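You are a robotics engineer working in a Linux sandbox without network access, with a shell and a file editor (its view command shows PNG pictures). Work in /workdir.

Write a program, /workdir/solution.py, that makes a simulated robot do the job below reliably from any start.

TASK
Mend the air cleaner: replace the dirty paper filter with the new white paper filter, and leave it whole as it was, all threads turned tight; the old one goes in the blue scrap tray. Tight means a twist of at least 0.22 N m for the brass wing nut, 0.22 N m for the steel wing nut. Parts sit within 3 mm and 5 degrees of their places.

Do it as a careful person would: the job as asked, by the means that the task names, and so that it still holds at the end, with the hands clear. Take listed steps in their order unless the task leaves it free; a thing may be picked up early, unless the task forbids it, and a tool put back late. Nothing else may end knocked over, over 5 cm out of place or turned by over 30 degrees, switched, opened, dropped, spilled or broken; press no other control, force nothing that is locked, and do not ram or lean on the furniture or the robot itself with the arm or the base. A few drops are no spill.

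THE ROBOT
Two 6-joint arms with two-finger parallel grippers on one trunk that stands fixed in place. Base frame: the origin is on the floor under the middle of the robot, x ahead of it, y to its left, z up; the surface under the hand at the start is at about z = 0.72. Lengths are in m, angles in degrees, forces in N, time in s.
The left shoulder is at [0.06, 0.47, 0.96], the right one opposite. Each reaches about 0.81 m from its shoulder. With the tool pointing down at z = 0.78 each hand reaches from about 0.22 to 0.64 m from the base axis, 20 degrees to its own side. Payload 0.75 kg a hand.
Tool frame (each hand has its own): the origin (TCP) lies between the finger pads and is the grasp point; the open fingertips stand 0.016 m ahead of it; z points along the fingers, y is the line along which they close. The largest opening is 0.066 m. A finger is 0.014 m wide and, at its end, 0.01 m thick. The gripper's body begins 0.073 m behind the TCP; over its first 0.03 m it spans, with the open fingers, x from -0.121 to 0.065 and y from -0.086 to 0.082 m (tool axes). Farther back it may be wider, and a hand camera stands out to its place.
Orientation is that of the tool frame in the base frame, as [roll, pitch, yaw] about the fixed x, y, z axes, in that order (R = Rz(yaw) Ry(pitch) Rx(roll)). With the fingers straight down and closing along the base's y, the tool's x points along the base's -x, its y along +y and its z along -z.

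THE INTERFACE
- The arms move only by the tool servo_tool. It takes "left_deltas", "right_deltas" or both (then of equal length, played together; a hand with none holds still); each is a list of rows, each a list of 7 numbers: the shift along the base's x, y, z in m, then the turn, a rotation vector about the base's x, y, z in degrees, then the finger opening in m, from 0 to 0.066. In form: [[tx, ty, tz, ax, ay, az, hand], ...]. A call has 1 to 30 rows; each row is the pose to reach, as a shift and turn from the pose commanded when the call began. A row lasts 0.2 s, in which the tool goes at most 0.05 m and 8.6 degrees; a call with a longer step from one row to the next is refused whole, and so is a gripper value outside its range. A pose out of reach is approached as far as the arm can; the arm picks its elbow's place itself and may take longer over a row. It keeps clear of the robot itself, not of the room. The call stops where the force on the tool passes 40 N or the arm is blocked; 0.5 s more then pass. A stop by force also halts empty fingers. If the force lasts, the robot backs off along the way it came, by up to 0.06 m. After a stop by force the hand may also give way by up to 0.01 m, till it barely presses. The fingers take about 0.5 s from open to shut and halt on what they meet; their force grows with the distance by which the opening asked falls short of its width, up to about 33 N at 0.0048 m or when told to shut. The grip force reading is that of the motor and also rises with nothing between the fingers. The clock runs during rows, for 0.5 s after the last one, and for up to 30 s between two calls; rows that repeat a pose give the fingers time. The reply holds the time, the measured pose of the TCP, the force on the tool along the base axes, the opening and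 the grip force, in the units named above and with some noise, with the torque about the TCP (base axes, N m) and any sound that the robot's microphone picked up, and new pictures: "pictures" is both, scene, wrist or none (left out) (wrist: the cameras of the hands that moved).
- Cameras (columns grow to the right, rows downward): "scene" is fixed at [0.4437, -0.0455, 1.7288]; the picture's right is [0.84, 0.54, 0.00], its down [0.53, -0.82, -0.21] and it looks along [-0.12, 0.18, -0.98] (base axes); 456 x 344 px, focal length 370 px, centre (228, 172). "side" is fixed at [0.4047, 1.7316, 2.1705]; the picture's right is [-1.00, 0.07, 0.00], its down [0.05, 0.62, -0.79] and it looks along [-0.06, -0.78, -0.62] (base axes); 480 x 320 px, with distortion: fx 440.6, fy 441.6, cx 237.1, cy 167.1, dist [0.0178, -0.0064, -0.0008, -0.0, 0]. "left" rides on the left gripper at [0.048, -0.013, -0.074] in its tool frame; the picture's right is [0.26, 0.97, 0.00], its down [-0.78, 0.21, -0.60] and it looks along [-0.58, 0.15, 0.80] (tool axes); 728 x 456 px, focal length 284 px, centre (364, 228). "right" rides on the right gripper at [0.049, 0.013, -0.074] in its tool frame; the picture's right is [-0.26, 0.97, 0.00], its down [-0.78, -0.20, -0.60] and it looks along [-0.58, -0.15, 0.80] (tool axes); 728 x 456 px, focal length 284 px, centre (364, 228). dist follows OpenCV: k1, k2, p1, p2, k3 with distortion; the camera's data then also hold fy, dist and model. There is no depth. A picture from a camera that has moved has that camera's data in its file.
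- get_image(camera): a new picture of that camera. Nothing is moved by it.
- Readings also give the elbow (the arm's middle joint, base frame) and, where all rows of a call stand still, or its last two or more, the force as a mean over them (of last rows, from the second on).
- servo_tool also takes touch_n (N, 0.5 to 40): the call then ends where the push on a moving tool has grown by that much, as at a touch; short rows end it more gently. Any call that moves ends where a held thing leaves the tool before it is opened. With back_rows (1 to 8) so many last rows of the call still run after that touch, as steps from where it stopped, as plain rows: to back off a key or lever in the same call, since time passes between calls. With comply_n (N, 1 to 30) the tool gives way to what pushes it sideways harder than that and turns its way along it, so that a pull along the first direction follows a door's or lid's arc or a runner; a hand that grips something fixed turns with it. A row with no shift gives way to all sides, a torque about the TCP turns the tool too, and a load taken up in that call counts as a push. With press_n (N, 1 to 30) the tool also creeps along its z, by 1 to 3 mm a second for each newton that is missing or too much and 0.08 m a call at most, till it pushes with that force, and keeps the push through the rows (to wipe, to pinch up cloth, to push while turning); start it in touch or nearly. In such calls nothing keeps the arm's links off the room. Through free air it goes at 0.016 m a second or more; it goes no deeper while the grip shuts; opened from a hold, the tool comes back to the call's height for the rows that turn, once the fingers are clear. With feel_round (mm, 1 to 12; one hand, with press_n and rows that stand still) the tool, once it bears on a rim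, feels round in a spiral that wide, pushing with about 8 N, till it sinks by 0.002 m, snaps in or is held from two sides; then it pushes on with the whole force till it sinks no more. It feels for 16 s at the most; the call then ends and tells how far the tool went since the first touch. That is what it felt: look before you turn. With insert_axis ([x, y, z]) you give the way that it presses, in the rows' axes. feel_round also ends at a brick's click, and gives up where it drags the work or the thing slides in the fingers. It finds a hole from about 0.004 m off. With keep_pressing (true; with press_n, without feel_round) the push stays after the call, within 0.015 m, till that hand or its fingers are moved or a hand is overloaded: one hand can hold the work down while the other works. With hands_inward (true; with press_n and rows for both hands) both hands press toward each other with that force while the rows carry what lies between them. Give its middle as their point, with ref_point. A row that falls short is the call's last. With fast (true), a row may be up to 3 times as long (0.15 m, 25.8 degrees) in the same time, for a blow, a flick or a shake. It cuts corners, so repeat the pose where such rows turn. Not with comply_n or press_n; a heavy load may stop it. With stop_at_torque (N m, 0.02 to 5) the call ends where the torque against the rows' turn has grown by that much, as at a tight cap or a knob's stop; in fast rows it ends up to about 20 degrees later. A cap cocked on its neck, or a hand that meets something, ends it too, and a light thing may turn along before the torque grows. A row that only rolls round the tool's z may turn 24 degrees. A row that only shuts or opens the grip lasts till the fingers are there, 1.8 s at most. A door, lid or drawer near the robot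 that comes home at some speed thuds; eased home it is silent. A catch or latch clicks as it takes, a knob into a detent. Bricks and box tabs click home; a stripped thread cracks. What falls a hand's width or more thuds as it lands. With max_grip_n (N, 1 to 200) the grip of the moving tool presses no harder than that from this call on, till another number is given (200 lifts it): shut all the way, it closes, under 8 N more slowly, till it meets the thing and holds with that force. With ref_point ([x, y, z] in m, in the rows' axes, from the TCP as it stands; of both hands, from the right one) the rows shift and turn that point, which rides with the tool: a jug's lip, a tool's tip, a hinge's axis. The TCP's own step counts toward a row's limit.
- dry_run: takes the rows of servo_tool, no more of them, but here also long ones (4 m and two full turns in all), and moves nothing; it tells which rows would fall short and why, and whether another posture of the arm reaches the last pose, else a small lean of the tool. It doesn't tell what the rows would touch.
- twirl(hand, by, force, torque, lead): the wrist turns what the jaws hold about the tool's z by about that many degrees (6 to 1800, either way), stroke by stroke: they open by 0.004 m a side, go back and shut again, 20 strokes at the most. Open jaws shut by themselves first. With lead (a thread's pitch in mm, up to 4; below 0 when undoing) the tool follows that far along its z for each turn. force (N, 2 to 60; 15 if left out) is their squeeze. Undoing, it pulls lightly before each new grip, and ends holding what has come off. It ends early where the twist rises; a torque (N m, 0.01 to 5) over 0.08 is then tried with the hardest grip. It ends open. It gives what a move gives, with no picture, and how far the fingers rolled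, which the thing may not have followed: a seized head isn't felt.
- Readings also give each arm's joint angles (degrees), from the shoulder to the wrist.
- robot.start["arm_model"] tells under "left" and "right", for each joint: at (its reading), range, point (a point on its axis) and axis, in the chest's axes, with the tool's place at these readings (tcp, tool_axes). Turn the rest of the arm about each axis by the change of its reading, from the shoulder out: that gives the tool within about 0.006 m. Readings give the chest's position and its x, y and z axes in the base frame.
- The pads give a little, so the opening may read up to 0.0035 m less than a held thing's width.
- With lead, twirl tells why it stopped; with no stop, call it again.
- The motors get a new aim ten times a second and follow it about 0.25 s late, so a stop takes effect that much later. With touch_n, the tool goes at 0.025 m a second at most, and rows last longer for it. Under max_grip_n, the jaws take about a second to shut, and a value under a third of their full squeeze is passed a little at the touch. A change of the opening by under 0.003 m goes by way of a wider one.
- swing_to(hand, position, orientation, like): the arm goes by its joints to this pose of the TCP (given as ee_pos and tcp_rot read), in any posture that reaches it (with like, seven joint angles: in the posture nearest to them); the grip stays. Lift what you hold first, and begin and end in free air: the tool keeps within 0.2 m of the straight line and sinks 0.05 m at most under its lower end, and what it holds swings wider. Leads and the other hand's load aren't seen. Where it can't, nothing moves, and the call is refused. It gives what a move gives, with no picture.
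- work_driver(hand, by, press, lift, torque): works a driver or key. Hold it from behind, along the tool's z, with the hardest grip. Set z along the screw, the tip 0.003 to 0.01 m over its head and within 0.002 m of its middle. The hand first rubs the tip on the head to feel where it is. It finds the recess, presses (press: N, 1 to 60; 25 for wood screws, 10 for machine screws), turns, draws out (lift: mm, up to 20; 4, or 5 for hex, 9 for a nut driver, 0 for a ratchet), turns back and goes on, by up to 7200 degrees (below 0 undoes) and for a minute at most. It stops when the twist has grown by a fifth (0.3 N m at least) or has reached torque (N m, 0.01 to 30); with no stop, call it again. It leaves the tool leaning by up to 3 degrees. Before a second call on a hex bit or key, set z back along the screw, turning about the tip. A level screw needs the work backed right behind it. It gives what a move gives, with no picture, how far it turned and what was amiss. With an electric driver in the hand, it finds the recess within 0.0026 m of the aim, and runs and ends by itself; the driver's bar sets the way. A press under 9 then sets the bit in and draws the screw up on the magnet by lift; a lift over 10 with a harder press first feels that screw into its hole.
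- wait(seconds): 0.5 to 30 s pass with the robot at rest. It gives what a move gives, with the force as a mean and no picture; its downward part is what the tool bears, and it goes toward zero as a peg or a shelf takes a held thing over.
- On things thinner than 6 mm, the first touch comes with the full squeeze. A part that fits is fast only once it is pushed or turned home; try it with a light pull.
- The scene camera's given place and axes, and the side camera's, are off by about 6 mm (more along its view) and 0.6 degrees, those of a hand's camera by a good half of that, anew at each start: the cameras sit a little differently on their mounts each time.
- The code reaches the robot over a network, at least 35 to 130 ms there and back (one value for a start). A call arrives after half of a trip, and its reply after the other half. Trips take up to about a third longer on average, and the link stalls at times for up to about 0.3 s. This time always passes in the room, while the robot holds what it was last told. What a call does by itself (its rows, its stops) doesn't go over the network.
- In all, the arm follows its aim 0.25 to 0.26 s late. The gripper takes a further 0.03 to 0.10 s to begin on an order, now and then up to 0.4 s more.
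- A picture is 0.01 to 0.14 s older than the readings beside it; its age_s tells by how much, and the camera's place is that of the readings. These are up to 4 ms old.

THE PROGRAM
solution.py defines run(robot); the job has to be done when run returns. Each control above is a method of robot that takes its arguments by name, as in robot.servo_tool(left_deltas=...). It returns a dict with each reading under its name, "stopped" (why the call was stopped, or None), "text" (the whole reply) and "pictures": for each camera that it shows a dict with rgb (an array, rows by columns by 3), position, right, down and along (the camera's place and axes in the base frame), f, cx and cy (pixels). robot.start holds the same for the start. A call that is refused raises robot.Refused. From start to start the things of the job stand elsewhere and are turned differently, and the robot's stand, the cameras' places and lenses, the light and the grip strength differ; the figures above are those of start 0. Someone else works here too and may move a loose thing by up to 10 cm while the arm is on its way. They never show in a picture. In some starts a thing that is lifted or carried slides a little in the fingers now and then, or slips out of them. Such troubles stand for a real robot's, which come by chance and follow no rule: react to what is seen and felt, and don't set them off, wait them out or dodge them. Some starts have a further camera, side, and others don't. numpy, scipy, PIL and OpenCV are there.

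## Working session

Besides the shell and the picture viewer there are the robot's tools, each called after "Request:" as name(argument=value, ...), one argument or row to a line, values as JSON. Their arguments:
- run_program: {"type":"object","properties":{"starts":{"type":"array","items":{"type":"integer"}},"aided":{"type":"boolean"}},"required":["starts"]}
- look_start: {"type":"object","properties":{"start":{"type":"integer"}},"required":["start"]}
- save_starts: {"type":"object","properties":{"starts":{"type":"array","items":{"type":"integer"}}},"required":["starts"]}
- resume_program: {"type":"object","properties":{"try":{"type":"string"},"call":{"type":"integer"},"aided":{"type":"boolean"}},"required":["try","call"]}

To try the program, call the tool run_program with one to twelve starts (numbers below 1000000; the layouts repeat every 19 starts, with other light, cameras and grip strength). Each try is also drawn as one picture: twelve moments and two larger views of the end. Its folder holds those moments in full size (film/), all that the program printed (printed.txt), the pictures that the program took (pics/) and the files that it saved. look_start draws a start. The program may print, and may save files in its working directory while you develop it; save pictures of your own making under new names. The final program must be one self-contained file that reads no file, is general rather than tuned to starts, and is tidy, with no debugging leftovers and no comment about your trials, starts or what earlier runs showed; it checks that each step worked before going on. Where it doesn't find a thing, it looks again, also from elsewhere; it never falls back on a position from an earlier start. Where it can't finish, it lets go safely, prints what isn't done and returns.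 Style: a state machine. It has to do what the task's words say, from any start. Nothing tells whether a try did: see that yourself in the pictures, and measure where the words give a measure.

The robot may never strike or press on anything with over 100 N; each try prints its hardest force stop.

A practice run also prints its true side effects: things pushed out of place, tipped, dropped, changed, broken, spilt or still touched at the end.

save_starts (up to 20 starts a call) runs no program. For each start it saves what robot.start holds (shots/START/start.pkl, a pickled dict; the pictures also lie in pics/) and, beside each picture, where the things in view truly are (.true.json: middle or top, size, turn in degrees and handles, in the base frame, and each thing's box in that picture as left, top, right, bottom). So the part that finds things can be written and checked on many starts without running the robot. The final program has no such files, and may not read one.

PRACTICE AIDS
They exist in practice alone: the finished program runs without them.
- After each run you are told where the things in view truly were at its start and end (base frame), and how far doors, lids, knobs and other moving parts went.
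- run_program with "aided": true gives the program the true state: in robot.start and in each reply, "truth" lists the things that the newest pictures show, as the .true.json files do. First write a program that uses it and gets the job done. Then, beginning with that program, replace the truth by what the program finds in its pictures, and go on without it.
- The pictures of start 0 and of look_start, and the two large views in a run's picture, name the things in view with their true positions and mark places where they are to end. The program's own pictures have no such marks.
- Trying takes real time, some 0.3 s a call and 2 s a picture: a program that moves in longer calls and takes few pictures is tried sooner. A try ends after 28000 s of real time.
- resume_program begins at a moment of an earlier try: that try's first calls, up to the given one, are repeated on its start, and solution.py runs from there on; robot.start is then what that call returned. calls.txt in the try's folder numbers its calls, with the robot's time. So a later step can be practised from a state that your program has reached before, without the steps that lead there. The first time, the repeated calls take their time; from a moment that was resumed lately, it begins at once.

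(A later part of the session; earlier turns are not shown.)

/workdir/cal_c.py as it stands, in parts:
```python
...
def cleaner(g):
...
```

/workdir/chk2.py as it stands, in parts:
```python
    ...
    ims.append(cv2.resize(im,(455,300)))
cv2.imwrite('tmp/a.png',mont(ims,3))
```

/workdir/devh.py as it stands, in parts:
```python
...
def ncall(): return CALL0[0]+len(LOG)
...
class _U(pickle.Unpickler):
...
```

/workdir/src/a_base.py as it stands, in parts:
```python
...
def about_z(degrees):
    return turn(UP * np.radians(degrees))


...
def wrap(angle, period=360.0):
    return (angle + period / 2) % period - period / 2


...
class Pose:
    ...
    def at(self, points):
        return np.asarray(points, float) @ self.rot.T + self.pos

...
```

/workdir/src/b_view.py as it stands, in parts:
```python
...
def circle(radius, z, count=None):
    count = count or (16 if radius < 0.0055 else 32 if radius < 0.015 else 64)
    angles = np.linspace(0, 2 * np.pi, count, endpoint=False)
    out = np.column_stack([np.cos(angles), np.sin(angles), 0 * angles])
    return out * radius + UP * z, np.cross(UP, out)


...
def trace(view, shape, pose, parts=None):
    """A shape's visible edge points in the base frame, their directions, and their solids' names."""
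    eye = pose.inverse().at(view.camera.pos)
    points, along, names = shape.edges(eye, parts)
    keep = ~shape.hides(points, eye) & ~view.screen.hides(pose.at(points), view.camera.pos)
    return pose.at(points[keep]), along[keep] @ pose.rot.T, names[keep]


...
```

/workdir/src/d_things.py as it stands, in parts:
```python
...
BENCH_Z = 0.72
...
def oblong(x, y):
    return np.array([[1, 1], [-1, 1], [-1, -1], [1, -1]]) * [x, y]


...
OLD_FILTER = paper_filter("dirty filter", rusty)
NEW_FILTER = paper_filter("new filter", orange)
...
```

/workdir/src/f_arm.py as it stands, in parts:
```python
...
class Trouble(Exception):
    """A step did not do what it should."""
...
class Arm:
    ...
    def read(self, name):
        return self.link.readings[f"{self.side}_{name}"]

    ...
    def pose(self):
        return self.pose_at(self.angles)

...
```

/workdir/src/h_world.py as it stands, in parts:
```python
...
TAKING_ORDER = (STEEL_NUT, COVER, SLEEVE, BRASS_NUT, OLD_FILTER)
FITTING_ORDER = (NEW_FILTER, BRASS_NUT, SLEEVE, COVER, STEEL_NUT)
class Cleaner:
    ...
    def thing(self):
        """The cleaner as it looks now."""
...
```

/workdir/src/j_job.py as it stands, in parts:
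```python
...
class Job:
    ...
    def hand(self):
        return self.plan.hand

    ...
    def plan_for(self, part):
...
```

```bash
cd /workdir; cat src/j_job.py; cat devh.py t/dev.py t/t12.py mk.sh last.sh
```

```text
# ---------------------------------------------------------------- the job

TIGHT_TWIST = 0.45  # N m beyond the wrist's own friction


class State(Enum):
    SURVEY = auto()
    CHOOSE = auto()
    UNSCREW = auto()
    GRASP = auto()
    LIFT_OFF = auto()
    SET_DOWN = auto()
    PICK_UP = auto()
    PUT_ON = auto()
    TIGHTEN = auto()
    CHECK = auto()
    RECOVER = auto()
    LEAVE = auto()
    END = auto()


class Job:
    """The state machine. Each state is a method that returns the next state or raises Trouble."""

    def __init__(self, robot):
        self.link = Link(robot)
        self.hands = [Hand(self.link, side) for side in ("left", "right")]
        self.cleaner, self.bench = Cleaner(), Bench()
        self.tray = self.part = self.plan = None
        self.finished = set()  # the parts that are where they are to end
        self.troubles = Counter()
        self.state = State.SURVEY

    @property
    def hand(self):
        return self.plan.hand

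    def step(self):
        try:
            self.state = getattr(self, self.state.name.lower())()
        except Trouble as trouble:
            print(f"{self.state.name}: {trouble}")
            self.troubles[self.part] += 1
            self.state = State.LEAVE if self.state is State.RECOVER or self.troubles[self.part] > 0 else State.RECOVER

    # ------------------------------------------------------------ looking round and choosing

    def survey(self):
        """Finds the cleaner, the tray and the new filter, and maps the bench."""
        for hand in self.hands:
            hand.rest()
        scene = View(self.link.call("get_image", camera="scene")["pictures"]["scene"])
        middle = Pose([0.45, 0, BENCH_Z])
        rough = find_standing(scene, self.cleaner.thing, middle, 0.42)
        if rough is None:
            raise Trouble("the cleaner is not to be seen")
        self.cleaner.pose, views = Pose(rough.pos, about_z(rough.yaw)), []
        for hand in reversed(self.hands):
            self.use(hand)
            for ahead, aside in ((-0.03, 0.14), (0.06, 0.3)):
                hand.go(hand.chain.eased(grasp_pose(rough.pos + [ahead, aside * hand.outward, 0.3], 0, 0)))
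                views.append(self.inspect(hand) if ahead < 0 else hand.look())
        scene.camera = scene.camera.shifted((self.cleaner.pose.pos - rough.pos) * [1, 1, 0])
        views = [scene] + views
        self.tray = self.seek(views, TRAY, middle, 0.42)
        self.bench.standing[NEW_FILTER] = self.seek(views, NEW_FILTER, middle, 0.42)
        self.bench.draw(views, self.cleaner.pose)
        return State.CHOOSE

    @staticmethod
    def seek(views, thing, guess, reach):
        for view in views:
            pose = find_standing(view, thing, guess, reach, 0.006)
            if pose is not None:
                return pose
        raise Trouble(f"the {thing.name} is not to be seen")

    def choose(self):
        """Picks the next part, the hand for it and its way."""
        on = self.cleaner.parts
        if OLD_FILTER in on:
            self.part = next(part for part in TAKING_ORDER if part in on)
            self.plan = self.plan_for(self.part)
            return State.UNSCREW if self.part.pitch else State.GRASP
        self.part = next((part for part in FITTING_ORDER if part not in self.finished), None)
        if self.part is None:
            return State.LEAVE
        self.plan = self.plan_for(self.part)
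        return State.PICK_UP

    def plan_for(self, part):
        yaw = None
        if part is OLD_FILTER:
            spots = self.tray.at(grid([0, -0.012, 0.012], [0, -0.012, 0.012], [0.004]))
        elif part in self.bench.standing:
            spots = self.bench.standing[part].pos[None] * [1, 1, 0] + UP * BENCH_Z
            yaw = None if part.is_round else self.bench.standing[part].yaw
        else:
            spots = self.bench.spots(part, self.cleaner.pose, self.kept_free())
        return make_plan(self.hands, part, spots, self.cleaner.pose, self.bench, yaw)

    def kept_free(self):
        """Points that the hands will need for the two filters while the other parts stand on the bench."""
        points = np.zeros((0, 3))
        for part in (OLD_FILTER, NEW_FILTER):
            if part not in self.finished:
                plan = self.plan_for(part)
                tool = grasp_pose(plan.spot + UP * part.pad, plan.spot_heading, plan.lean)
                points = np.vstack([points, tool.at(hand_outline(WIDE))])
        return points

    def use(self, hand):
        for other in self.hands:
            if other is not hand:
                other.rest()

    def inspect(self, hand):
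        """Looks at the cleaner, and farther round its place if it isn't there."""
        view = self.cleaner.inspect(hand)
        if view is None:
            found = find_standing(hand.look(), self.cleaner.thing, self.cleaner.pose, 0.13, 0.008)
            if found is not None:
                self.cleaner.pose = found
                view = self.cleaner.inspect(hand)
        if view is None:
            raise Trouble("the cleaner is not where it was")
        return view

    def see_on_cleaner(self):
        self.inspect(self.hand)
        return self.cleaner.place_of(self.part)

    def see_on_bench(self):
        view, known = self.hand.look(), self.bench.standing[self.part]
        for reach in (0.025, 0.13):
            pose = find_standing(view, self.part, Pose(known.pos), reach, 0.006)
            if pose is not None:
                self.bench.standing[self.part] = pose
                return pose
        raise Trouble(f"the {self.part.name} is not where it was")

    # ------------------------------------------------------------ taking hold

    def take_hold(self, pose, see, heading):
        """Closes in on a part, looking again on the way down, and grips it."""
        hand, part = self.hand, self.part
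        self.use(hand)
        hand.opening = part.opening
        above = part.height - part.pad + 0.014 if part.is_round else 0.012
        heights = [max(0.07, BENCH_Z + STUD_TOP + 0.03 - pose.pos[2] - part.pad) if part in self.cleaner.parts
                   else 0.09, above + 0.02, above]
        for height in heights + [above] * 3:
            goal = self.grasp_at(pose, heading)
            hand.go(hand.chain.eased(goal.shifted(UP * height), 0.595))
            before, pose = pose, see()
            if height == above and np.linalg.norm(pose.pos - before.pos) < 0.004:
                break
        else:
            raise Trouble(f"the {part.name} is seen at a new place each time")
        point = pose.at(UP * part.pad)
        hand.trim(PAD, point + UP * (hand.pose.at(PAD) - point)[2], 0.001)
        hand.slide(Pose(point - hand.pose.rot @ PAD, hand.pose.rot), 0.008)
        if (hand.pose.at(PAD) - point)[2] > 0.005:
            raise Trouble(f"the fingers do not get down beside the {part.name}")
        hand.trim(PAD, point, 0.0006, 0.002 if part.is_round else 0.0011)
        hand.relax()
        hand.grip(0, part.squeeze)
        hand.part, hand.hold = part, hand.pose.inverse() @ pose
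        hand.hold.pos[1] = 0
        if not hand.has_part:
            hand.part = None
            raise Trouble(f"the fingers did not close on the {part.name} as they should")
        hand.relax()

    def grasp_at(self, pose, heading):
        spin = 0 if self.part.is_round else wrap(pose.yaw - heading, 180)
        return grasp_pose(pose.at(UP * self.part.pad), heading, self.plan.lean, spin)

    def grasp(self):
        """Grips the uppermost part on the cleaner."""
        self.take_hold(self.cleaner.place_of(self.part), self.see_on_cleaner, self.plan.heading)
        return State.LIFT_OFF

    def pick_up(self):
        hand, part = self.hand, self.part
        self.take_hold(self.bench.standing[part], self.see_on_bench, self.plan.spot_heading)
        del self.bench.standing[part]
        hand.move(hand.pose.shifted(UP * 0.03), step=0.01)
        hand.see_hold(hand.look())
        return State.PUT_ON

    def let_go(self):
        hand = self.hand
        hand.relax()
        hand.grip(self.part.opening)
        pose, hand.part = hand.held, None
        hand.move(hand.pose.shifted(UP * 0.035), step=0.008)
        return pose

    # ------------------------------------------------------------ nuts

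    def regrip(self, roll, height):
        """Takes the nut anew half a turn further back, with the hand kept on its axis and at its height."""
        hand = self.hand
        middle = hand.chain.forward(hand.command - hand.lag.mean(0)).pos
        shift = 0.3 * (hand.pose.pos - middle) * [1, 1, 0] + UP * np.clip(0.7 * (height - hand.pose.pos[2]),
                                                                       -0.0015, 0.0015)
        over = roll * 1.04
        rows = [(over * share, 0, self.part.opening) for share in np.linspace(0, 1, 10)]
        hand.spin(rows + [(roll, 1, self.part.opening)] * 2 + [(roll, 1, 0)], shift, max_grip_n=self.part.squeeze)
        if not hand.has_part:
            raise Trouble(f"the fingers missed the {self.part.name}")

    def turn_to(self, roll, pace, **options):
        """Turns the held nut till the last joint is at an angle. Returns whether a stop on torque ended that."""
        change = roll - self.hand.command[ROLL]
        shares = np.linspace(0, 1, int(abs(change) / pace) + 2)[1:]
        return self.hand.spin([(change * share, 0, 0) for share in shares], **options)

    def unscrew(self):
        """Turns a nut off its thread."""
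        hand, nut = self.hand, self.part
        self.take_hold(self.cleaner.place_of(nut), self.see_on_cleaner, self.plan.heading)
        top = hand.pose.pos[2] + nut.seat + nut.travel - self.cleaner.parts.pop(nut).pos[2]
        height = hand.pose.pos[2]
        self.turn_to(-90, 10)
        for _ in range(int(2 * nut.travel / nut.pitch) + 2):
            height = min(height + nut.pitch / 2, top)
            self.regrip(180, height)
            self.turn_to(-90, 22)
        self.regrip(180, top)
        self.turn_to(0, 22)
        hand.hold = hand.pose.inverse() @ self.cleaner.pose @ Pose(UP * (nut.seat + nut.travel))
        hand.hold.pos[:2] = 0
        return State.LIFT_OFF

    def tighten(self):
        """Runs the held nut down its thread and turns it tight."""
        hand, nut = self.hand, self.part
        seat = hand.pose.pos[2] + self.cleaner.pose.pos[2] + nut.seat - hand.held.pos[2]
        height = hand.pose.pos[2]
        friction = []
        for _ in range(int(2 * nut.travel / nut.pitch) + 8):
            stopped = self.turn_to(90, 9, stop_at_torque=0.1)
            idle = float(np.clip(np.median(friction or [0.1]), 0.03, 0.2))
            if (stopped or hand.twist > idle + 0.12) and self.creep(idle):
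                break
            friction.append(hand.twist)
            if hand.command[ROLL] > 70:
                height = max(height - nut.pitch / 2, seat)
                self.regrip(-180, height)
        else:
            raise Trouble(f"the {nut.name} does not come tight")
        self.cleaner.parts[nut] = Pose(UP * nut.seat)
        self.let_go()
        return State.CHECK

    def creep(self, idle):
        """Turns on in small steps till the twist is high enough. Returns False if the nut still runs freely."""
        hand, free = self.hand, 0
        while free < 4 and hand.command[ROLL] < 165:
            missing = idle + TIGHT_TWIST - hand.twist
            if missing < 0:
                return True
            free = free + 1 if hand.twist < idle + 0.05 else 0
            hand.spin([(min(0.5 + 4 * missing, 2.2), 0, 0)] * 2)
        return False

    # ------------------------------------------------------------ along the stud

    def on_axis(self, height, offset=(0, 0)):
        """The point for the held part's origin at a height on the cleaner."""
        filter_on = self.part is SLEEVE and (self.cleaner.parts.get(OLD_FILTER) or self.cleaner.parts.get(NEW_FILTER))
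        middle = filter_on.pos[:2] if filter_on else np.zeros(2)
        return self.cleaner.pose.at([*(middle + offset), height])

    @property
    def height(self):
        """How high the held part's origin is on the cleaner."""
        return self.hand.held.pos[2] - self.cleaner.pose.pos[2]

    def slide_to(self, height, step=0.007):
        return self.hand.slide(self.hand.carrying(self.on_axis(height), self.hand.pose.rot), step)

    def pass_gate(self, gate, mouth, way):
        """Takes the held part up (way 1) or down (-1) through the place where it fits closely."""
        hand, part = self.hand, self.part
        ring = [1.3 * part.play * np.array([np.cos(angle), np.sin(angle)]) for angle in np.radians(range(0, 720, 120))
                + np.repeat([0, np.pi / 3], 3)]
        for offset in [np.zeros(2)] * 3 + ring:
            hand.move(hand.carrying(self.on_axis(gate - way * 0.0045, offset), hand.pose.rot), step=0.005)
            self.cleaner.inspect(hand, 0.006)
            point = hand.hold.at(UP * mouth)
            hand.trim(point, self.on_axis(gate + mouth, offset), min(0.0005, 0.35 * part.play))
            hand.dip(point, gate + way * 0.008 - self.height)
            if way * (self.height - gate) > 0.003:
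                return
        raise Trouble(f"the {part.name} does not pass along the stud")

    def lift_off(self):
        """Lifts the held part off the stud."""
        hand, part = self.hand, self.part
        self.cleaner.parts.pop(part, None)
        self.cleaner.inspect(hand, 0.006)
        if part is SLEEVE:
            self.pass_gate(0.080, part.height, 1)
        if not self.slide_to(STUD_TOP + 0.012):
            raise Trouble(f"the {part.name} does not come off")
        hand.see_hold(hand.look())
        return State.SET_DOWN

    def put_on(self):
        """Takes the held part down the stud to its seat, or a nut to the start of its thread."""
        hand, part, plan = self.hand, self.part, self.plan
        rot = grasp_pose(np.zeros(3), plan.heading, plan.lean).rot
        if part.is_round:
            aside = unit(rot[:, 1] * [1, 1, 0]) * 0.11
            aside *= np.sign(aside @ (hand.chain.shoulder - self.cleaner.pose.pos))
            hand.go(hand.chain.eased(hand.carrying(self.on_axis(STUD_TOP + 0.025) + aside, rot)))
            self.inspect(hand)
        hand.go(hand.chain.eased(hand.carrying(self.on_axis(STUD_TOP + 0.025), rot), 0.595))
        if part.is_round:
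            self.cleaner.inspect(hand, 0.008)
        else:
            self.inspect(hand)
        hand.move(hand.carrying(self.on_axis(STUD_TOP + 0.01), rot), step=0.01)
        for height in [h for h in (0.155, 0.125, part.gate + 0.008) if part.gate + 0.007 < h < STUD_TOP]:
            if not self.slide_to(height):
                raise Trouble(f"the {part.name} meets something over the cleaner")
            self.cleaner.inspect(hand, 0.008)
        self.pass_gate(part.gate, part.mouth, -1)
        rest = part.seat + part.travel
        if self.height < rest + 0.012 or self.slide_to(rest + 0.01):
            self.slide_to(rest - 0.007, 0.004)
        if self.height > rest + (0.0045 if part.pitch else 0.003):
            raise Trouble(f"the {part.name} does not go down to its seat")
        if part.pitch:
            hand.relax()
            return State.TIGHTEN
        self.cleaner.parts[part] = Pose(UP * part.seat)
        self.let_go()
        return State.CHECK

    def check(self):
        """Sees that the part just fitted sits where it belongs."""
        self.inspect(self.hand)
        pose = self.cleaner.parts[self.part]
        if np.linalg.norm(pose.pos[:2]) > 0.0026 or abs(pose.pos[2] - self.part.seat) > 0.002:
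            raise Trouble(f"the {self.part.name} is not on its seat")
        self.finished.add(self.part)
        return State.CHOOSE

    # ------------------------------------------------------------ on the bench

    def set_down(self):
        """Stands the held part on its spot, the dirty filter in the tray."""
        hand, part, plan = self.hand, self.part, self.plan
        rot = grasp_pose(np.zeros(3), plan.spot_heading, plan.lean).rot
        hand.go(hand.carrying(plan.spot + UP * 0.055, rot))
        hand.see_hold(hand.look())
        hand.move(hand.carrying(plan.spot + UP * 0.015, rot), step=0.015)
        if hand.slide(hand.carrying(plan.spot - UP * 0.02, rot), 0.004):
            raise Trouble(f"nothing bears the {part.name}")
        self.bench.standing[part] = self.let_go()
        self.see_on_bench()
        if part is OLD_FILTER:
            self.finished.add(part)
        return State.CHOOSE

    # ------------------------------------------------------------ trouble and the end

    def recover(self):
        return State.LEAVE

    def leave(self):
        missing = [part.name for part in (OLD_FILTER, *FITTING_ORDER) if part not in self.finished]
        if not missing:
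            for hand in self.hands:
                hand.rest()
        print("not done: " + ", ".join(missing) if missing else "the air cleaner is mended")
        return State.END


def run(robot):
    job = Job(robot)
    while job.state is not State.END:
        job.step()


# ======== development harness
import pickle, time, os
np.set_printoptions(precision=4,suppress=True,linewidth=200,legacy='1.25')
LOG=[]; CALL0=[0]
_call=Link.call
def _logged(self,name,**k):
    try: o=_call(self,name,**k)
    except Trouble:
        LOG.append((name,k,None)); raise
    LOG.append((name,k,{a:b for a,b in o.items() if a!='pictures'})); return o
Link.call=_logged
def ncall(): return CALL0[0]+len(LOG)
def extra(o): return ' | '.join(l for l in o['text'].split('\n') if not l.startswith(('left_','right_','time_s','chest','left joints','right joints')))
def show(a,tag=''):
    print(ncall(),tag,a.read('ee_pos'),a.read('tcp_rot'),'F',a.read('contact_force'),'M',a.read('moment'),'w',a.read('width'),a.read('gripper_force'),'j7',a.read('joint angles')[6],extra(a.link.readings))
def perr(P,G): return np.round((P.pos-G.pos)*1000,1),np.round(np.degrees(turn_vector(P.rot@G.rot.T)),1)
def savelog(): pickle.dump(LOG,open('log.pkl','wb'))
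Link.__getstate__=lambda s:{'readings':{k:v for k,v in s.readings.items() if k!='pictures'}}
_G=globals()
def _named(o):
    for n,v in _G.items():
        if v is o and not n.startswith('_'): return n
class _P(pickle.Pickler):
    def persistent_id(s,o):
        if isinstance(o,Enum): return 'State.'+o.name
        if isinstance(o,Thing) or (callable(o) and getattr(o,'__module__','')==_G['__name__'] and hasattr(o,'__name__')): return _named(o)
class _U(pickle.Unpickler):
    def persistent_load(s,n): return eval(n,_G)
def ckpt(name,obj):
    with open(f'ck_{name}.pkl','wb') as f: _P(f).dump((ncall(),obj))
def restore(robot,run,name):
    import glob
    n,obj=_U(open(glob.glob(f'/workdir/runs/{run}*/ck_{name}.pkl')[0],'rb')).load(); CALL0[0]=n
    L=obj['L'] if isinstance(obj,dict) else obj.link
    L.robot=robot; return obj
def truth(L,name):
    for t in L.readings.get('truth',[]):
        if name in t['name']: return t
def ptruth(L,*names):
    for n in names:
        t=truth(L,n)
        if t: print('     truth',t['name'],t.get('centre'),'yaw',t.get('yaw'),'tilt',t.get('tilt'),t.get('size'),t.get('foot_top_z'))
# ---- tracing
_T0=time.time(); _JOB=[None]
def _mm(v): return np.round(np.asarray(v)*1000,1)
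TN={'steel wing nut':'steel','brass wing nut':'brass','cover':'cover','foam sleeve':'foam','dirty filter':'dirty','new filter':'white'}
def tline(L,names=None):
    b=truth(L,'cleaner base'); out=[]
    for k,n in TN.items():
        t=truth(L,n)
        if t and (names is None or k in names):
            c=np.array(t['centre']); rel=b is not None and np.linalg.norm(c[:2]-b['centre'][:2])<0.03
            out.append(f"{n}{'@' if rel else ' '}{np.round((c[:2]-(b['centre'][:2] if rel else 0))*1000).astype(int)} z{round((t['foot_top_z'][0]-0.72)*1000)} t{t.get('tilt')}"+(f" y{t.get('yaw')}" if 'nut' in k else ''))
    if b and 'truth' in L.readings: out.append(f"base {b['centre'][:2]} y{b['yaw']}")
    return ' | '.join(out)
def _wrap(cls,name,after):
    f=getattr(cls,name)
    def g(self,*a,**k):
        n=ncall(); t=time.process_time()
        try: r=f(self,*a,**k)
        except Trouble:
            after(self,'TROUBLE',n,a,k); raise
        after(self,r,n,a,k); return r
    setattr(cls,name,g)
_fit=fit; _SUP=[]
def fit(*a,**k):
    r=_fit(*a,**k); _SUP.append(round(r[1].get('all',0),2)); return r
def _sups():
    s=list(_SUP); _SUP.clear(); return s
_look=Hand.look; _VIEWS=[]
def _look2(self):
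    v=_look(self); self._n=ncall(); return v
Hand.look=_look2
def _rec(h,items): 
    _VIEWS.append((h._n,h.side,h.pose.pos,h.pose.rot,h.mount.pos,h.mount.rot,h.read('width'),items)); pickle.dump(_VIEWS,open('views.pkl','wb'))
def _it(t,P): return (_named(t),P.pos,P.rot)
def _insp(c,r,n,a,k):
    h=a[0]
    print(f" {ncall()} inspect {'ok' if isinstance(r,View) else r} site {_mm(c.pose.pos)} y{c.pose.yaw:.1f} sag {np.degrees(h.sag).round(1)}",' '.join(f"{p.name[:5]}{_mm(c.parts[p].pos)}" for p in c.showing),
      (f"HELD {_mm((c.pose.inverse()@h.held).pos)} tilt {_mm(c.pose.rot.T@h.held.axis*0.0573)[:2]} hold {_mm(h.hold.pos)}" if h.part else ''),_sups())
    if 'truth' in h.link.readings: print('        T',tline(h.link))
    _rec(h,[_it(BASE,c.pose)]+[_it(p,c.place_of(p)) for p in c.showing]+([_it(h.part,h.held)] if h.part else []))
_wrap(Cleaner,'inspect',_insp)
def _sob(j,r,n,a,k):
    print(f" {ncall()} bench {r if r=='TROUBLE' else (_mm(r.pos),round(r.yaw))}",_sups(),'T',tline(j.link,[j.part.name])); _rec(j.hand,[_it(j.part,j.bench.standing[j.part])])
_wrap(Job,'see_on_bench',_sob)
def _sh(h,r,n,a,k):
    if r=='TROUBLE' or not a[0].screen.pieces:
        print(f" {ncall()} hold {r or ''} {_mm(h.hold.pos)} ax {np.degrees(h.hold.axis[:2]).round(1)} w {h.read('width')}",_sups(),'T',tline(h.link,[h.part.name])); _rec(h,[_it(h.part,h.held)])
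_wrap(Hand,'see_hold',_sh)
_wrap(Arm,'trim',lambda s,r,n,a,k: print(f" {ncall()} trim {ncall()-n} rounds left {_mm(s.steps_to(a[0],a[1])[1])}"))
_wrap(Arm,'slide',lambda s,r,n,a,k: print(f" {ncall()} slide {r} off {_mm(s.pose.pos-a[0].pos)} F {s.read('contact_force')}"+(f" h {_JOB[0].height*1000:.1f}" if s.part else '')))
_wrap(Arm,'dip',lambda s,r,n,a,k: print(f" {ncall()} dip F {s.read('contact_force')} h {_JOB[0].height*1000:.1f} at {_mm((_JOB[0].cleaner.pose.inverse()@s.pose).at(a[0]))}"))
_wrap(Arm,'grip',lambda s,r,n,a,k: print(f" {ncall()} grip {a} w {s.read('width')} f {s.read('gripper_force')}"))
_wrap(Job,'turn_to',lambda j,r,n,a,k: print(f" {ncall()} turn {r} roll {j.hand.angles[5]:.1f} tw {j.hand.twist:.2f} w {j.hand.read('width')} at {_mm(j.hand.pose.pos-j.cleaner.pose.pos)} F {j.hand.read('contact_force')}"))
def _cr(j,r,n,a,k): print(f" {ncall()} creep {r} idle {a[0]:.2f}",[(round(-o[j.hand.side+'_joint angles'][6]*j.hand.outward,1),o[j.hand.side+'_moment'][2]) for _,_,o in LOG[n-CALL0[0]:] if o])
_wrap(Job,'creep',_cr)
_step=Job.step
def _step2(self):
    _JOB[0]=self; tag=f"{ncall()}_{self.state.name}"
    print(f"== {ncall()} {self.state.name} {self.part.name if self.part else ''} sim {self.link.readings['time_s']:.0f} real {time.time()-_T0:.0f}",flush=True)
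    if self.state not in (State.LEAVE,): ckpt(tag,self)
    was=self.state; _step(self)
    if was is State.CHOOSE and self.plan: p=self.plan; print('   plan',p.hand.side,'lean',p.lean,'heading',round(wrap(p.heading)),'spot',p.spot,round(wrap(p.spot_heading)))
    savelog()
Job.step=_step2
def resume(robot,run,name,stop=None):
    job=restore(robot,run,name)
    while job.state is not State.END and not (stop and stop(job)): job.step()
def run(robot):
    job=Job(robot)
    job.step()
    if job.state is State.CHOOSE: job.step()
    savelog()
#!/bin/bash
# usage: mk.sh tail.py
cd /workdir; cat src/*.py devh.py "$@" > solution.py; python3 -m py_compile solution.py && echo built
#!/bin/bash
cd /workdir; d=$(ls -d runs/* | tail -1); echo $d; cut -c1-${1:-200} $d/printed.txt
```

```bash
cd /workdir; ls runs | tail -14; ls runs/026_start0; cat runs/026_start0/printed.txt | cut -c1-220; cat vdev.py
```

```text
023_start9
025_start1
026_start0
026_start1
026_start12
026_start13
026_start14
026_start15
026_start17
026_start18
026_start2
026_start5
026_start6
026_start9
calls.txt
ck_0_SURVEY.pkl
ck_12_CHOOSE.pkl
film
film.png
log.pkl
pics
printed.txt
solution.py
views.pkl
== 0 SURVEY  sim 0 real 0
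 5 inspect ok site [415.1  41.6 719.8] y-92.8 sag [-0.9 -1.7  0. ] cover[ 0.2 -0.1 65.9] steel[ -0.   -0.1 168. ]  [0.76, 0.46, 0.51, 0.42, 0.41, 0.4, 1.0, 0.8, 0.89, 0.9, 0.86, 0.87]
        T steel@[0 0] z168 t0 y-90.0 | cover@[0 0] z66 t0 | white [397 321] z0 t0 | base [0.405, 0.05] y-90.0
 10 inspect ok site [401.2  49.2 718.9] y-92.3 sag [-1.6 -0.   0. ] cover[ 0.3 -0.2 65.8] steel[ -0.1  -0.1 168.2]  [1.0, 0.78, 0.87, 0.89, 0.84, 0.92]
        T steel@[0 0] z168 t0 y-90.0 | cover@[0 0] z66 t0 | white [397 321] z0 t0 | base [0.405, 0.05] y-90.0
== 12 CHOOSE  sim 36 real 73
CHOOSE: no hand can take the dirty filter between the cleaner and the bench
import json,glob,pickle,re,os
from mont import *
from ov import gam
exec(open('/workdir/src/a_base.py').read()); exec(open('/workdir/src/b_view.py').read())
np.set_printoptions(precision=4,suppress=True,linewidth=170,legacy='1.25')
def loadpic(f):
    j=json.load(open(f[:-4]+'.json')); j['rgb']=cv2.imread(f)[:,:,::-1].copy(); return j
def startof(run): return int(re.search(r'start(\d+)',run).group(1))
def nominal_mount(h):
    Ms=[]
    for i in range(19):
        s=pickle.load(open(f'/workdir/shots/{i}/start.pkl','rb'))
        T=Pose(s[h+'_ee_pos'],Rotation.from_euler('xyz',s[h+'_tcp_rot'],degrees=True).as_matrix())
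        Ms.append(T.inverse()@View(s['pictures'][h]).camera)
    return Pose(np.mean([m.pos for m in Ms],0),Rotation.from_matrix([m.rot for m in Ms]).mean().as_matrix()),Ms
def draw(view,items,box=None,sc=2,g=0.7):
    im=gam(view.rgb[:,:,::-1],g).copy()
    im[view.blind>0]=(im[view.blind>0]*0.75+np.array([50,0,0])).astype(np.uint8)
    x0,y0,x1,y1=box or (0,0,im.shape[1],im.shape[0])
    im=cv2.resize(im[y0:y1,x0:x1],None,fx=sc,fy=sc,interpolation=cv2.INTER_CUBIC)
    for (shape,pose),col in zip(items,[(0,0,255),(0,255,0),(255,0,255),(255,255,0)]*3):
        P,_,_=trace(view,shape,pose)
        for u in view.project(P):
            if np.abs(u).max()<5000: cv2.circle(im,(int((u[0]-x0+.5)*sc*16-8),int((u[1]-y0+.5)*sc*16-8)),16,col,-1,cv2.LINE_AA,4)
    return im
def bundle(obs,g0,names,pivot,sd_t,sd_r,rounds=(3,2,2),gsd=0.01):
    """obs: dict(view,pose,prior,shape=f(g),parts). every obs has its own pose."""
    g=dict(g0); ng=len(names)
    for reach in rounds:
        A=np.zeros((ng,ng)); B=np.zeros(ng); keep=[]; st={}
        for o in obs:
            v=o['view']; P=o['pose']; eye=P.inverse().at(v.camera.pos); sh=o['shape'](g); pts,al,nm=sh.edges(eye,o.get('parts'))
            px,nr=picture_normals(v,P.at(pts),al@P.rot.T); k=np.where(~sh.hides(pts,eye)&v.clear(px))[0]
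            off,cl=nearest_edges(v,px[k],nr[k],reach); W=P.at(pts[k])
            d=lambda m:((v.project(W+m)-px[k])*nr[k]).sum(1)*1e6
            G=[]
            for n in names:
                p2=o['shape']({**g,n:g[n]+1e-6}).edges(eye,o.get('parts'))[0]
                G.append(d((p2-pts)[k]@P.rot.T) if p2.shape==pts.shape else 0*off)
            G=np.array(G).reshape(ng,len(k)).T
            J=np.column_stack([d(m*1e-6) for m in list(np.eye(3))+[np.cross(a,W-P.at(pivot)) for a in np.eye(3)]])
            w=cl/(1+(off/(0.5*reach))**2)**2
            sp=np.r_[np.broadcast_to(o.get('sd_t',sd_t),3),np.radians(np.broadcast_to(o.get('sd_r',sd_r),3))]
            stray=np.r_[P.at(pivot)-o['prior'].at(pivot),turn_vector(P.rot@o['prior'].rot.T)]
            H=np.linalg.inv((J.T*w)@J+np.diag(sp**-2.)); b=(J.T*w)@off-stray/sp**2; C=(J.T*w)@G
            A+=(G.T*w)@G-C.T@H@C; B+=(G.T*w)@off-C.T@H@b; keep.append((H,b,C))
            for n_,e,c in zip(nm[k],off,cl): st.setdefault(n_,[]).append(e if c>0.2 else np.nan)
            o['good']=np.mean((np.abs(off)<1)&(cl>0.2))
        A+=np.eye(ng)/gsd**2; x=np.linalg.solve(A,B)
        for n,dx in zip(names,x): g[n]+=dx
        for o,(H,b,C) in zip(obs,keep):
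            d=H@(b-C@x); o['pose']=o['pose'].turned(turn(d[3:]),o['pose'].at(pivot)).shifted(d[:3])
    sd=np.sqrt(np.diag(np.linalg.inv(A)))*0.5
    print({n:(round(g[n]*1000,2),round(s*1000,2)) for n,s in zip(names,sd)})
    print({p:(len(e),round(float(np.mean(np.abs(e)<1)),2),round(float(np.nanmedian(np.abs(e))),2)) for p,e in st.items()})
    print([round(o['good'],2) for o in obs])
    return g
_S={}
def start_dict(i):
    if i not in _S: _S[i]=pickle.load(open(f'/workdir/shots/{i}/start.pkl','rb'))
    return _S[i]
def tool_of(s,h): return Pose(s[h+'_ee_pos'],Rotation.from_euler('xyz',s[h+'_tcp_rot'],degrees=True).as_matrix())
def mount_of(s,h): return tool_of(s,h).inverse()@View(s['pictures'][h]).camera
exec(open('/workdir/src/c_fingers.py').read())
_M={}
def true_mount(i,h):
    if (i,h) not in _M:
        s=start_dict(i); v=View(s['pictures'][h]); T=tool_of(s,h)
        F=find_fingers(v,T,s[h+'_width']); _M[i,h]=(mount_of(s,h),F.inverse()@v.camera)
    return _M[i,h]
def hand_view(f,w=0.066):
    h='left' if f.endswith('left.png') else 'right'
    given,true=true_mount(startof(f),h); v=View(loadpic(f))
    v.tool=v.camera@given.inverse(); v.camera=v.tool@true; v.blind=finger_mask(v,v.tool,w); v.name=f
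    return v
def true_thing(i,name):
    for f in glob.glob(f'/workdir/shots/{i}/pics/*.true.json'):
        for t in json.load(open(f))['things']:
            if t['name']==name: return t
def true_site(i):
    t=true_thing(i,'air cleaner base'); return Pose([*t['centre'][:2],0.72],about_z(t['yaw']))
exec(open('/workdir/src/d_things.py').read())
```

```bash
cd /workdir; cat > off.py <<'EOF'
# offline environment: src + harness
import glob,sys
exec(''.join(open(f).read() for f in sorted(glob.glob('/workdir/src/*.py'))))
exec(open('/workdir/devh.py').read())
class FakeRobot:
    Refused=RuntimeError
    def __init__(s,i): s.start=pickle.load(open(f'/workdir/shots/{i%19}/start.pkl','rb'))
def load(run,name):
    import re
    i=int(re.search(r'start(\d+)',run).group(1))
    n,obj=_U(open(glob.glob(f'/workdir/runs/{run}/ck_{name}.pkl')[0],'rb')).load(); obj.link.robot=FakeRobot(i); return obj
def bench_pic(job,sc=2,marks=()):
    b=job.bench; im=np.zeros((*b.bare.shape,3),np.uint8)
    im[b.heights>0.03]=(200,100,0); im[b.heights>0.05]=(90,90,90); im[b.heights>0.2]=(0,0,200); im[b.bare]=(120,200,230); im[b.bare&(b.heights>0)]=(80,150,170)
    im=cv2.resize(im,None,fx=sc,fy=sc,interpolation=cv2.INTER_NEAREST)
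    def px(p): return (int((p[1]-b.YS[0])/b.CELL*sc+sc/2),int((p[0]-b.XS[0])/b.CELL*sc+sc/2))
    cv2.circle(im,px(job.cleaner.pose.pos),int(0.045/b.CELL*sc),(255,255,255),1)
    cv2.polylines(im,[np.array([px(p) for p in job.tray.at(np.c_[oblong(.064,.054),np.zeros(4)])])],True,(0,255,0),1)
    for p,P in b.standing.items(): cv2.circle(im,px(P.pos),int(p.radius/b.CELL*sc),(0,128,255),1)
    for p,r,c in marks: cv2.circle(im,px(p),max(1,int(r/b.CELL*sc)),c,-1 if r<0.004 else 1)
    return im[::-1,::-1].copy()
EOF
cat > x.py <<'EOF'
exec(open('off.py').read())
ims=[]
for d in sorted(glob.glob('runs/026_*'),key=lambda s:int(s.split('start')[1])):
    run=d.split('/')[1]; j=load(run,'*CHOOSE')
    im=bench_pic(j); cv2.putText(im,run,(5,15),0,0.5,(255,255,255)); ims.append(im)
    print(run,j.cleaner.pose.pos,j.tray.pos,round(j.tray.yaw),j.bench.standing[NEW_FILTER].pos)
cv2.imwrite('tmp/a.png',np.vstack([np.hstack(ims[i:i+3]) for i in range(0,12,3)]))
EOF
python3 x.py
```

```text
026_start0 [0.4012 0.0492 0.7189] [ 0.3945 -0.1546  0.7056] -91 [0.3934 0.3262 0.7104]
026_start1 [0.2588 0.1599 0.7203] [ 0.2582 -0.0414  0.7117] -89 [0.28   0.3371 0.7224]
026_start2 [0.309  0.097  0.7203] [ 0.309 -0.103  0.702] -90 [0.4468 0.1368 0.7117]
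026_start5 [0.3503 0.1483 0.719 ] [ 0.351  -0.0512  0.7072] -90 [0.3447 0.3198 0.7109]
026_start6 [ 0.4072 -0.0465  0.7215] [ 0.397  -0.2548  0.6994] -92 [0.3621 0.2172 0.7081]
026_start9 [0.4029 0.1512 0.7206] [ 0.4005 -0.0506  0.7041] -90 [0.3942 0.3479 0.7132]
026_start12 [0.3559 0.0503 0.7218] [ 0.3492 -0.1489  0.7059] -90 [0.492  0.1381 0.709 ]
026_start13 [ 0.4307 -0.0612  0.7212] [ 0.5693 -0.2065  0.7037] -44 [0.3681 0.1436 0.7071]
026_start14 [ 0.4487 -0.0552  0.7193] [ 0.4477 -0.2626  0.7024] -89 [0.4653 0.2133 0.7072]
026_start15 [0.4454 0.1007 0.7188] [ 0.4385 -0.1086  0.7132] -90 [0.4272 0.3276 0.7248]
026_start17 [0.4104 0.0001 0.7183] [ 0.406  -0.2089  0.7106] -90 [0.3415 0.2291 0.7124]
026_start18 [ 0.4098 -0.0447  0.7188] [ 0.4087 -0.244   0.7089] -89 [0.5372 0.1152 0.7215]
```

View /workdir/tmp/a.png

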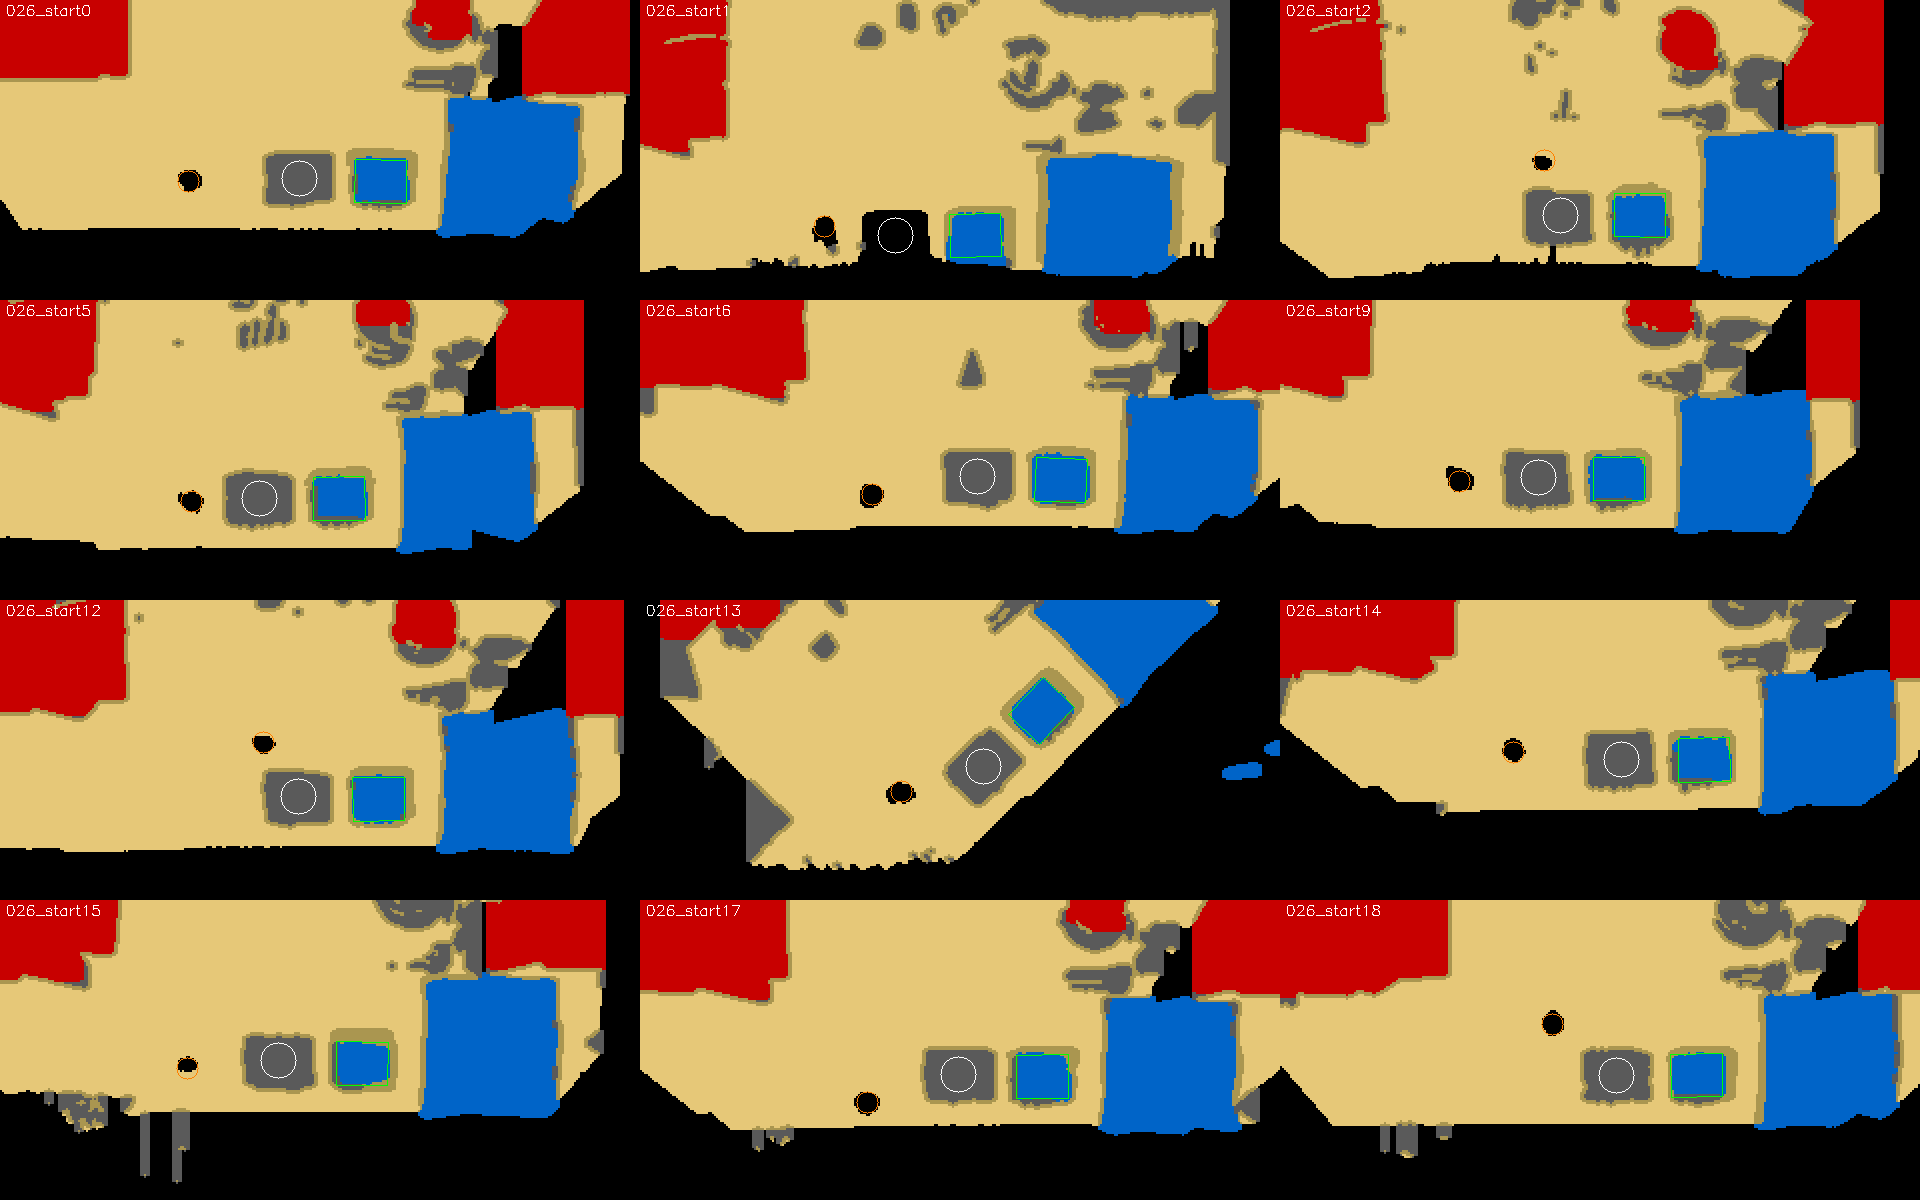

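```bash
cd /workdir; python3 - <<'EOF'
import re
s=open('src/j_job.py').read()
s=s.replace("""            if pose is not None:
                return pose
        raise Trouble(f"the {thing.name} is not to be seen")""","""            if pose is not None:
                return Pose([*pose.pos[:2], BENCH_Z], about_z(pose.yaw))
        raise Trouble(f"the {thing.name} is not to be seen")""")
open('src/j_job.py','w').write(s)
EOF
cat > x.py <<'EOF'
exec(open('off.py').read())
ims=[]
for d in sorted(glob.glob('runs/026_*'),key=lambda s:int(s.split('start')[1])):
    run=d.split('/')[1]; j=load(run,'*CHOOSE')
    j.tray=Pose([*j.tray.pos[:2],BENCH_Z],about_z(j.tray.yaw)); j.bench.standing[NEW_FILTER].pos[2]=BENCH_Z
    out=[]; t=time.time()
    for part in TAKING_ORDER+FITTING_ORDER:
        try:
            p=j.plan_for(part); out.append(f"{part.name[:5]} {p.hand.side[0]}{p.lean}/{wrap(p.heading):.0f}/{wrap(p.spot_heading):.0f}")
            if len(out)<=5:
                j.bench.standing[part]=Pose(p.spot,about_z(p.spot_heading))
                if part is OLD_FILTER: j.finished.add(part); im=bench_pic(j)
            else: del j.bench.standing[part]; j.finished.add(part)
        except Trouble as e: out.append(part.name[:5]+' FAIL '+str(e)[16:30])
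    cv2.putText(im,run,(5,15),0,0.5,(255,255,255)); ims.append(im[60:,100:520])
    print(run[4:],' | '.join(out),round(time.time()-t,1))
cv2.imwrite('tmp/a.png',np.vstack([np.hstack(ims[i:i+3]) for i in range(0,12,3)]))
EOF
python3 x.py
```

```text
start0 steel l0/-51/10 | cover l20/104/118 | foam  l20/104/87 | brass l0/-51/-124 | dirty r28/-148/-162 | new f l20/104/132 | brass l0/-51/-124 | foam  l20/104/87 | cover l20/104/118 | steel l0/-51/10 0.8
start1 steel l0/-57/-12 | cover l20/98/129 | foam  l20/98/72 | brass l0/-57/-41 | dirty l20/98/26 | new f l20/98/94 | brass l0/-57/-41 | foam  l20/98/72 | cover l20/98/129 | steel l0/-57/-12 0.5
start2 steel l0/-56/64 | cover l20/99/92 | foam  l20/99/126 | brass l0/-56/-28 | dirty l20/99/88 | new f l20/99/54 | brass l0/-56/-28 | foam  l20/99/126 | cover l20/99/92 | steel l0/-56/64 0.6
start5 steel l0/-48/-22 | cover l20/107/131 | foam  l20/107/156 | brass l0/-48/109 | dirty l20/107/154 | new f l20/107/127 | brass l0/-48/109 | foam  l20/107/156 | cover l20/107/131 | steel l0/-48/-22 0.6
start6 steel r0/51/-10 | cover r20/-154/177 | foam  r20/-154/-101 | brass r0/51/52 | dirty r20/-154/-172 | new f l28/99/115 | brass r0/51/52 | foam  r20/-154/-101 | cover r20/-154/177 | steel r0/51/-10 0.7
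start9 steel l0/-43/-4 | cover l20/112/133 | foam  l20/112/74 | brass l0/-43/83 | dirty l20/112/143 | new f l20/112/135 | brass l0/-43/83 | foam  l20/112/119 | cover l20/112/133 | steel l0/-43/-4 0.4
start12 steel l0/-55/63 | cover l20/100/131 | foam  l20/100/24 | brass l0/-55/-26 | dirty r20/-145/-157 | new f l20/100/117 | brass l0/-55/-26 | foam  l20/100/24 | cover l20/100/131 | steel l0/-55/63 1.0
start13 steel r0/48/123 | cover r35/-157/-125 | foam  r20/-157/-50 | brass r0/48/166 | dirty r20/-157/-133 | new f l35/100/108 | brass r0/48/166 | foam  r20/-157/-50 | cover r35/-157/-125 | steel r0/48/123 0.7
start14 steel r0/47/-29 | cover r20/-158/174 | foam  r20/-158/-144 | brass r0/47/19 | dirty r20/-158/-177 | new f l35/102/123 | brass r0/47/19 | foam  r20/-158/-144 | cover r20/-158/174 | steel r0/47/-29 0.9
start15 steel l0/-44/-58 | cover l20/111/141 | foam  l20/111/163 | brass l0/-44/130 | dirty l40/111/159 | new f l20/111/134 | brass l0/-44/130 | foam  l20/111/118 | cover l20/111/141 | steel l0/-44/-58 1.4
start17 steel l-4/-53/-24 | cover l20/102/119 | foam  l20/102/119 | brass l-4/-53/94 | dirty r20/-152/-168 | new f l20/102/114 | brass l-4/-53/94 | foam  l20/102/104 | cover l20/102/119 | steel l-4/-53/-24 0.6
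start18 steel r0/51/-26 | cover r20/-154/176 | foam  r20/-154/-86 | brass r0/51/50 | dirty r20/-154/-172 | new f l28/99/118 | brass r0/51/50 | foam  r20/-154/-86 | cover r20/-154/176 | steel r0/51/-26 0.7
```

View /workdir/tmp/a.png

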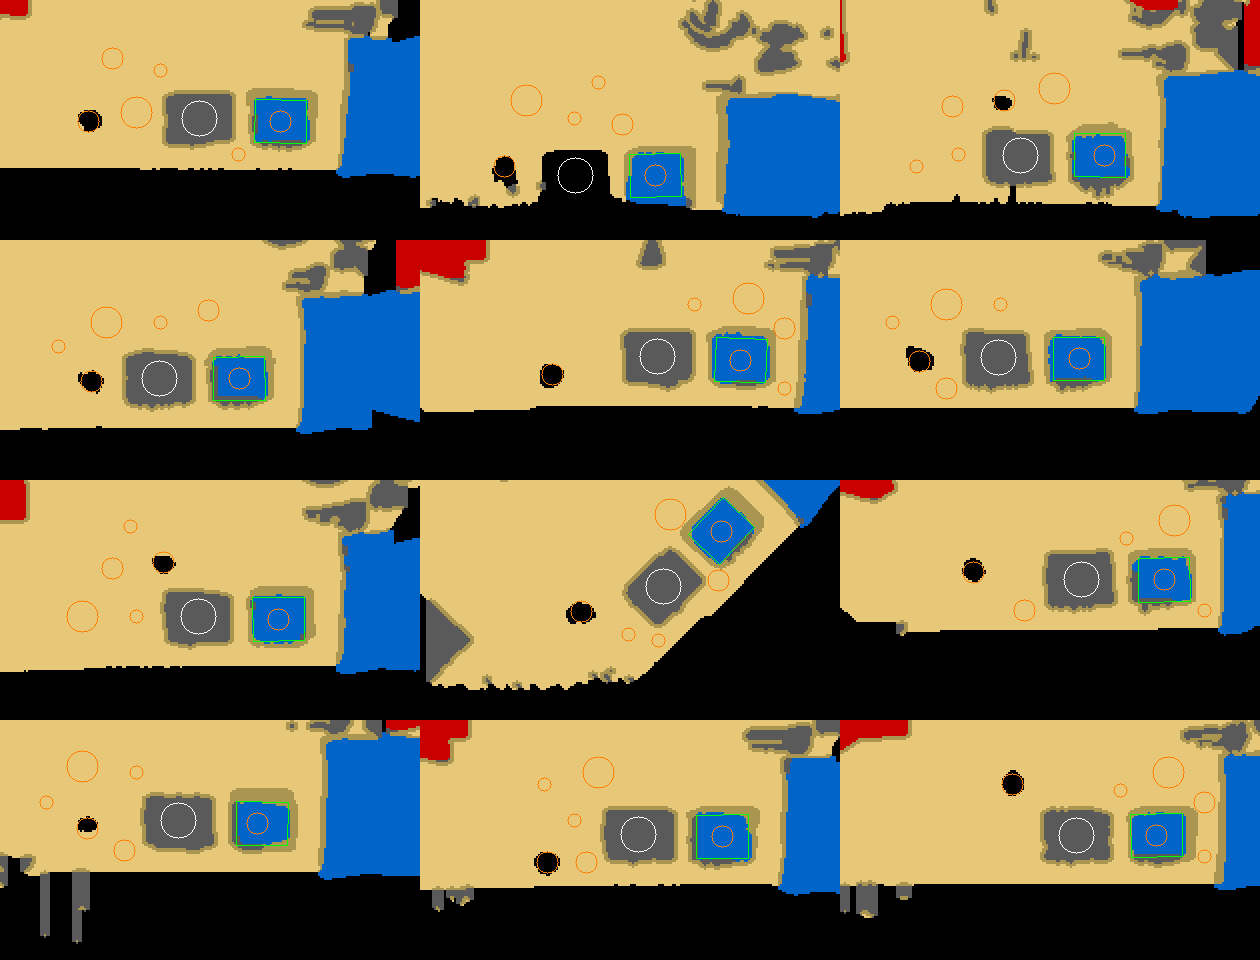

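```bash
cd /workdir; python3 - <<'EOF'
s=open('t/dev.py').read()
s=s.replace("_T0=time.time(); _JOB=[None]","""_T0=time.time(); _JOB=[None]
import builtins
def print(*a,**k):
    with open('trace.txt','a') as f: builtins.print(*a,file=f)
    if isinstance(a[0],str) and not a[0].startswith((' ','==')): builtins.print(ncall(),*a)""")
open('t/dev.py','w').write(s)
EOF
cat > tr.sh <<'EOF'
#!/bin/bash
# tr.sh run from to [width]
cd /workdir; awk -v a=${2:-0} -v b=${3:-99999} '{n=($1=="==")?$2:$1; if (n ~ /^[0-9]+$/) cur=n+0; if (cur>=a && cur<=b) print}' runs/$1*/trace.txt | sed 's/  */ /g; s/\[ /[/g; s/ \]/]/g' | cut -c1-${4:-230}
EOF
chmod +x tr.sh; ./mk.sh t/dev.py
```

```text
built
```

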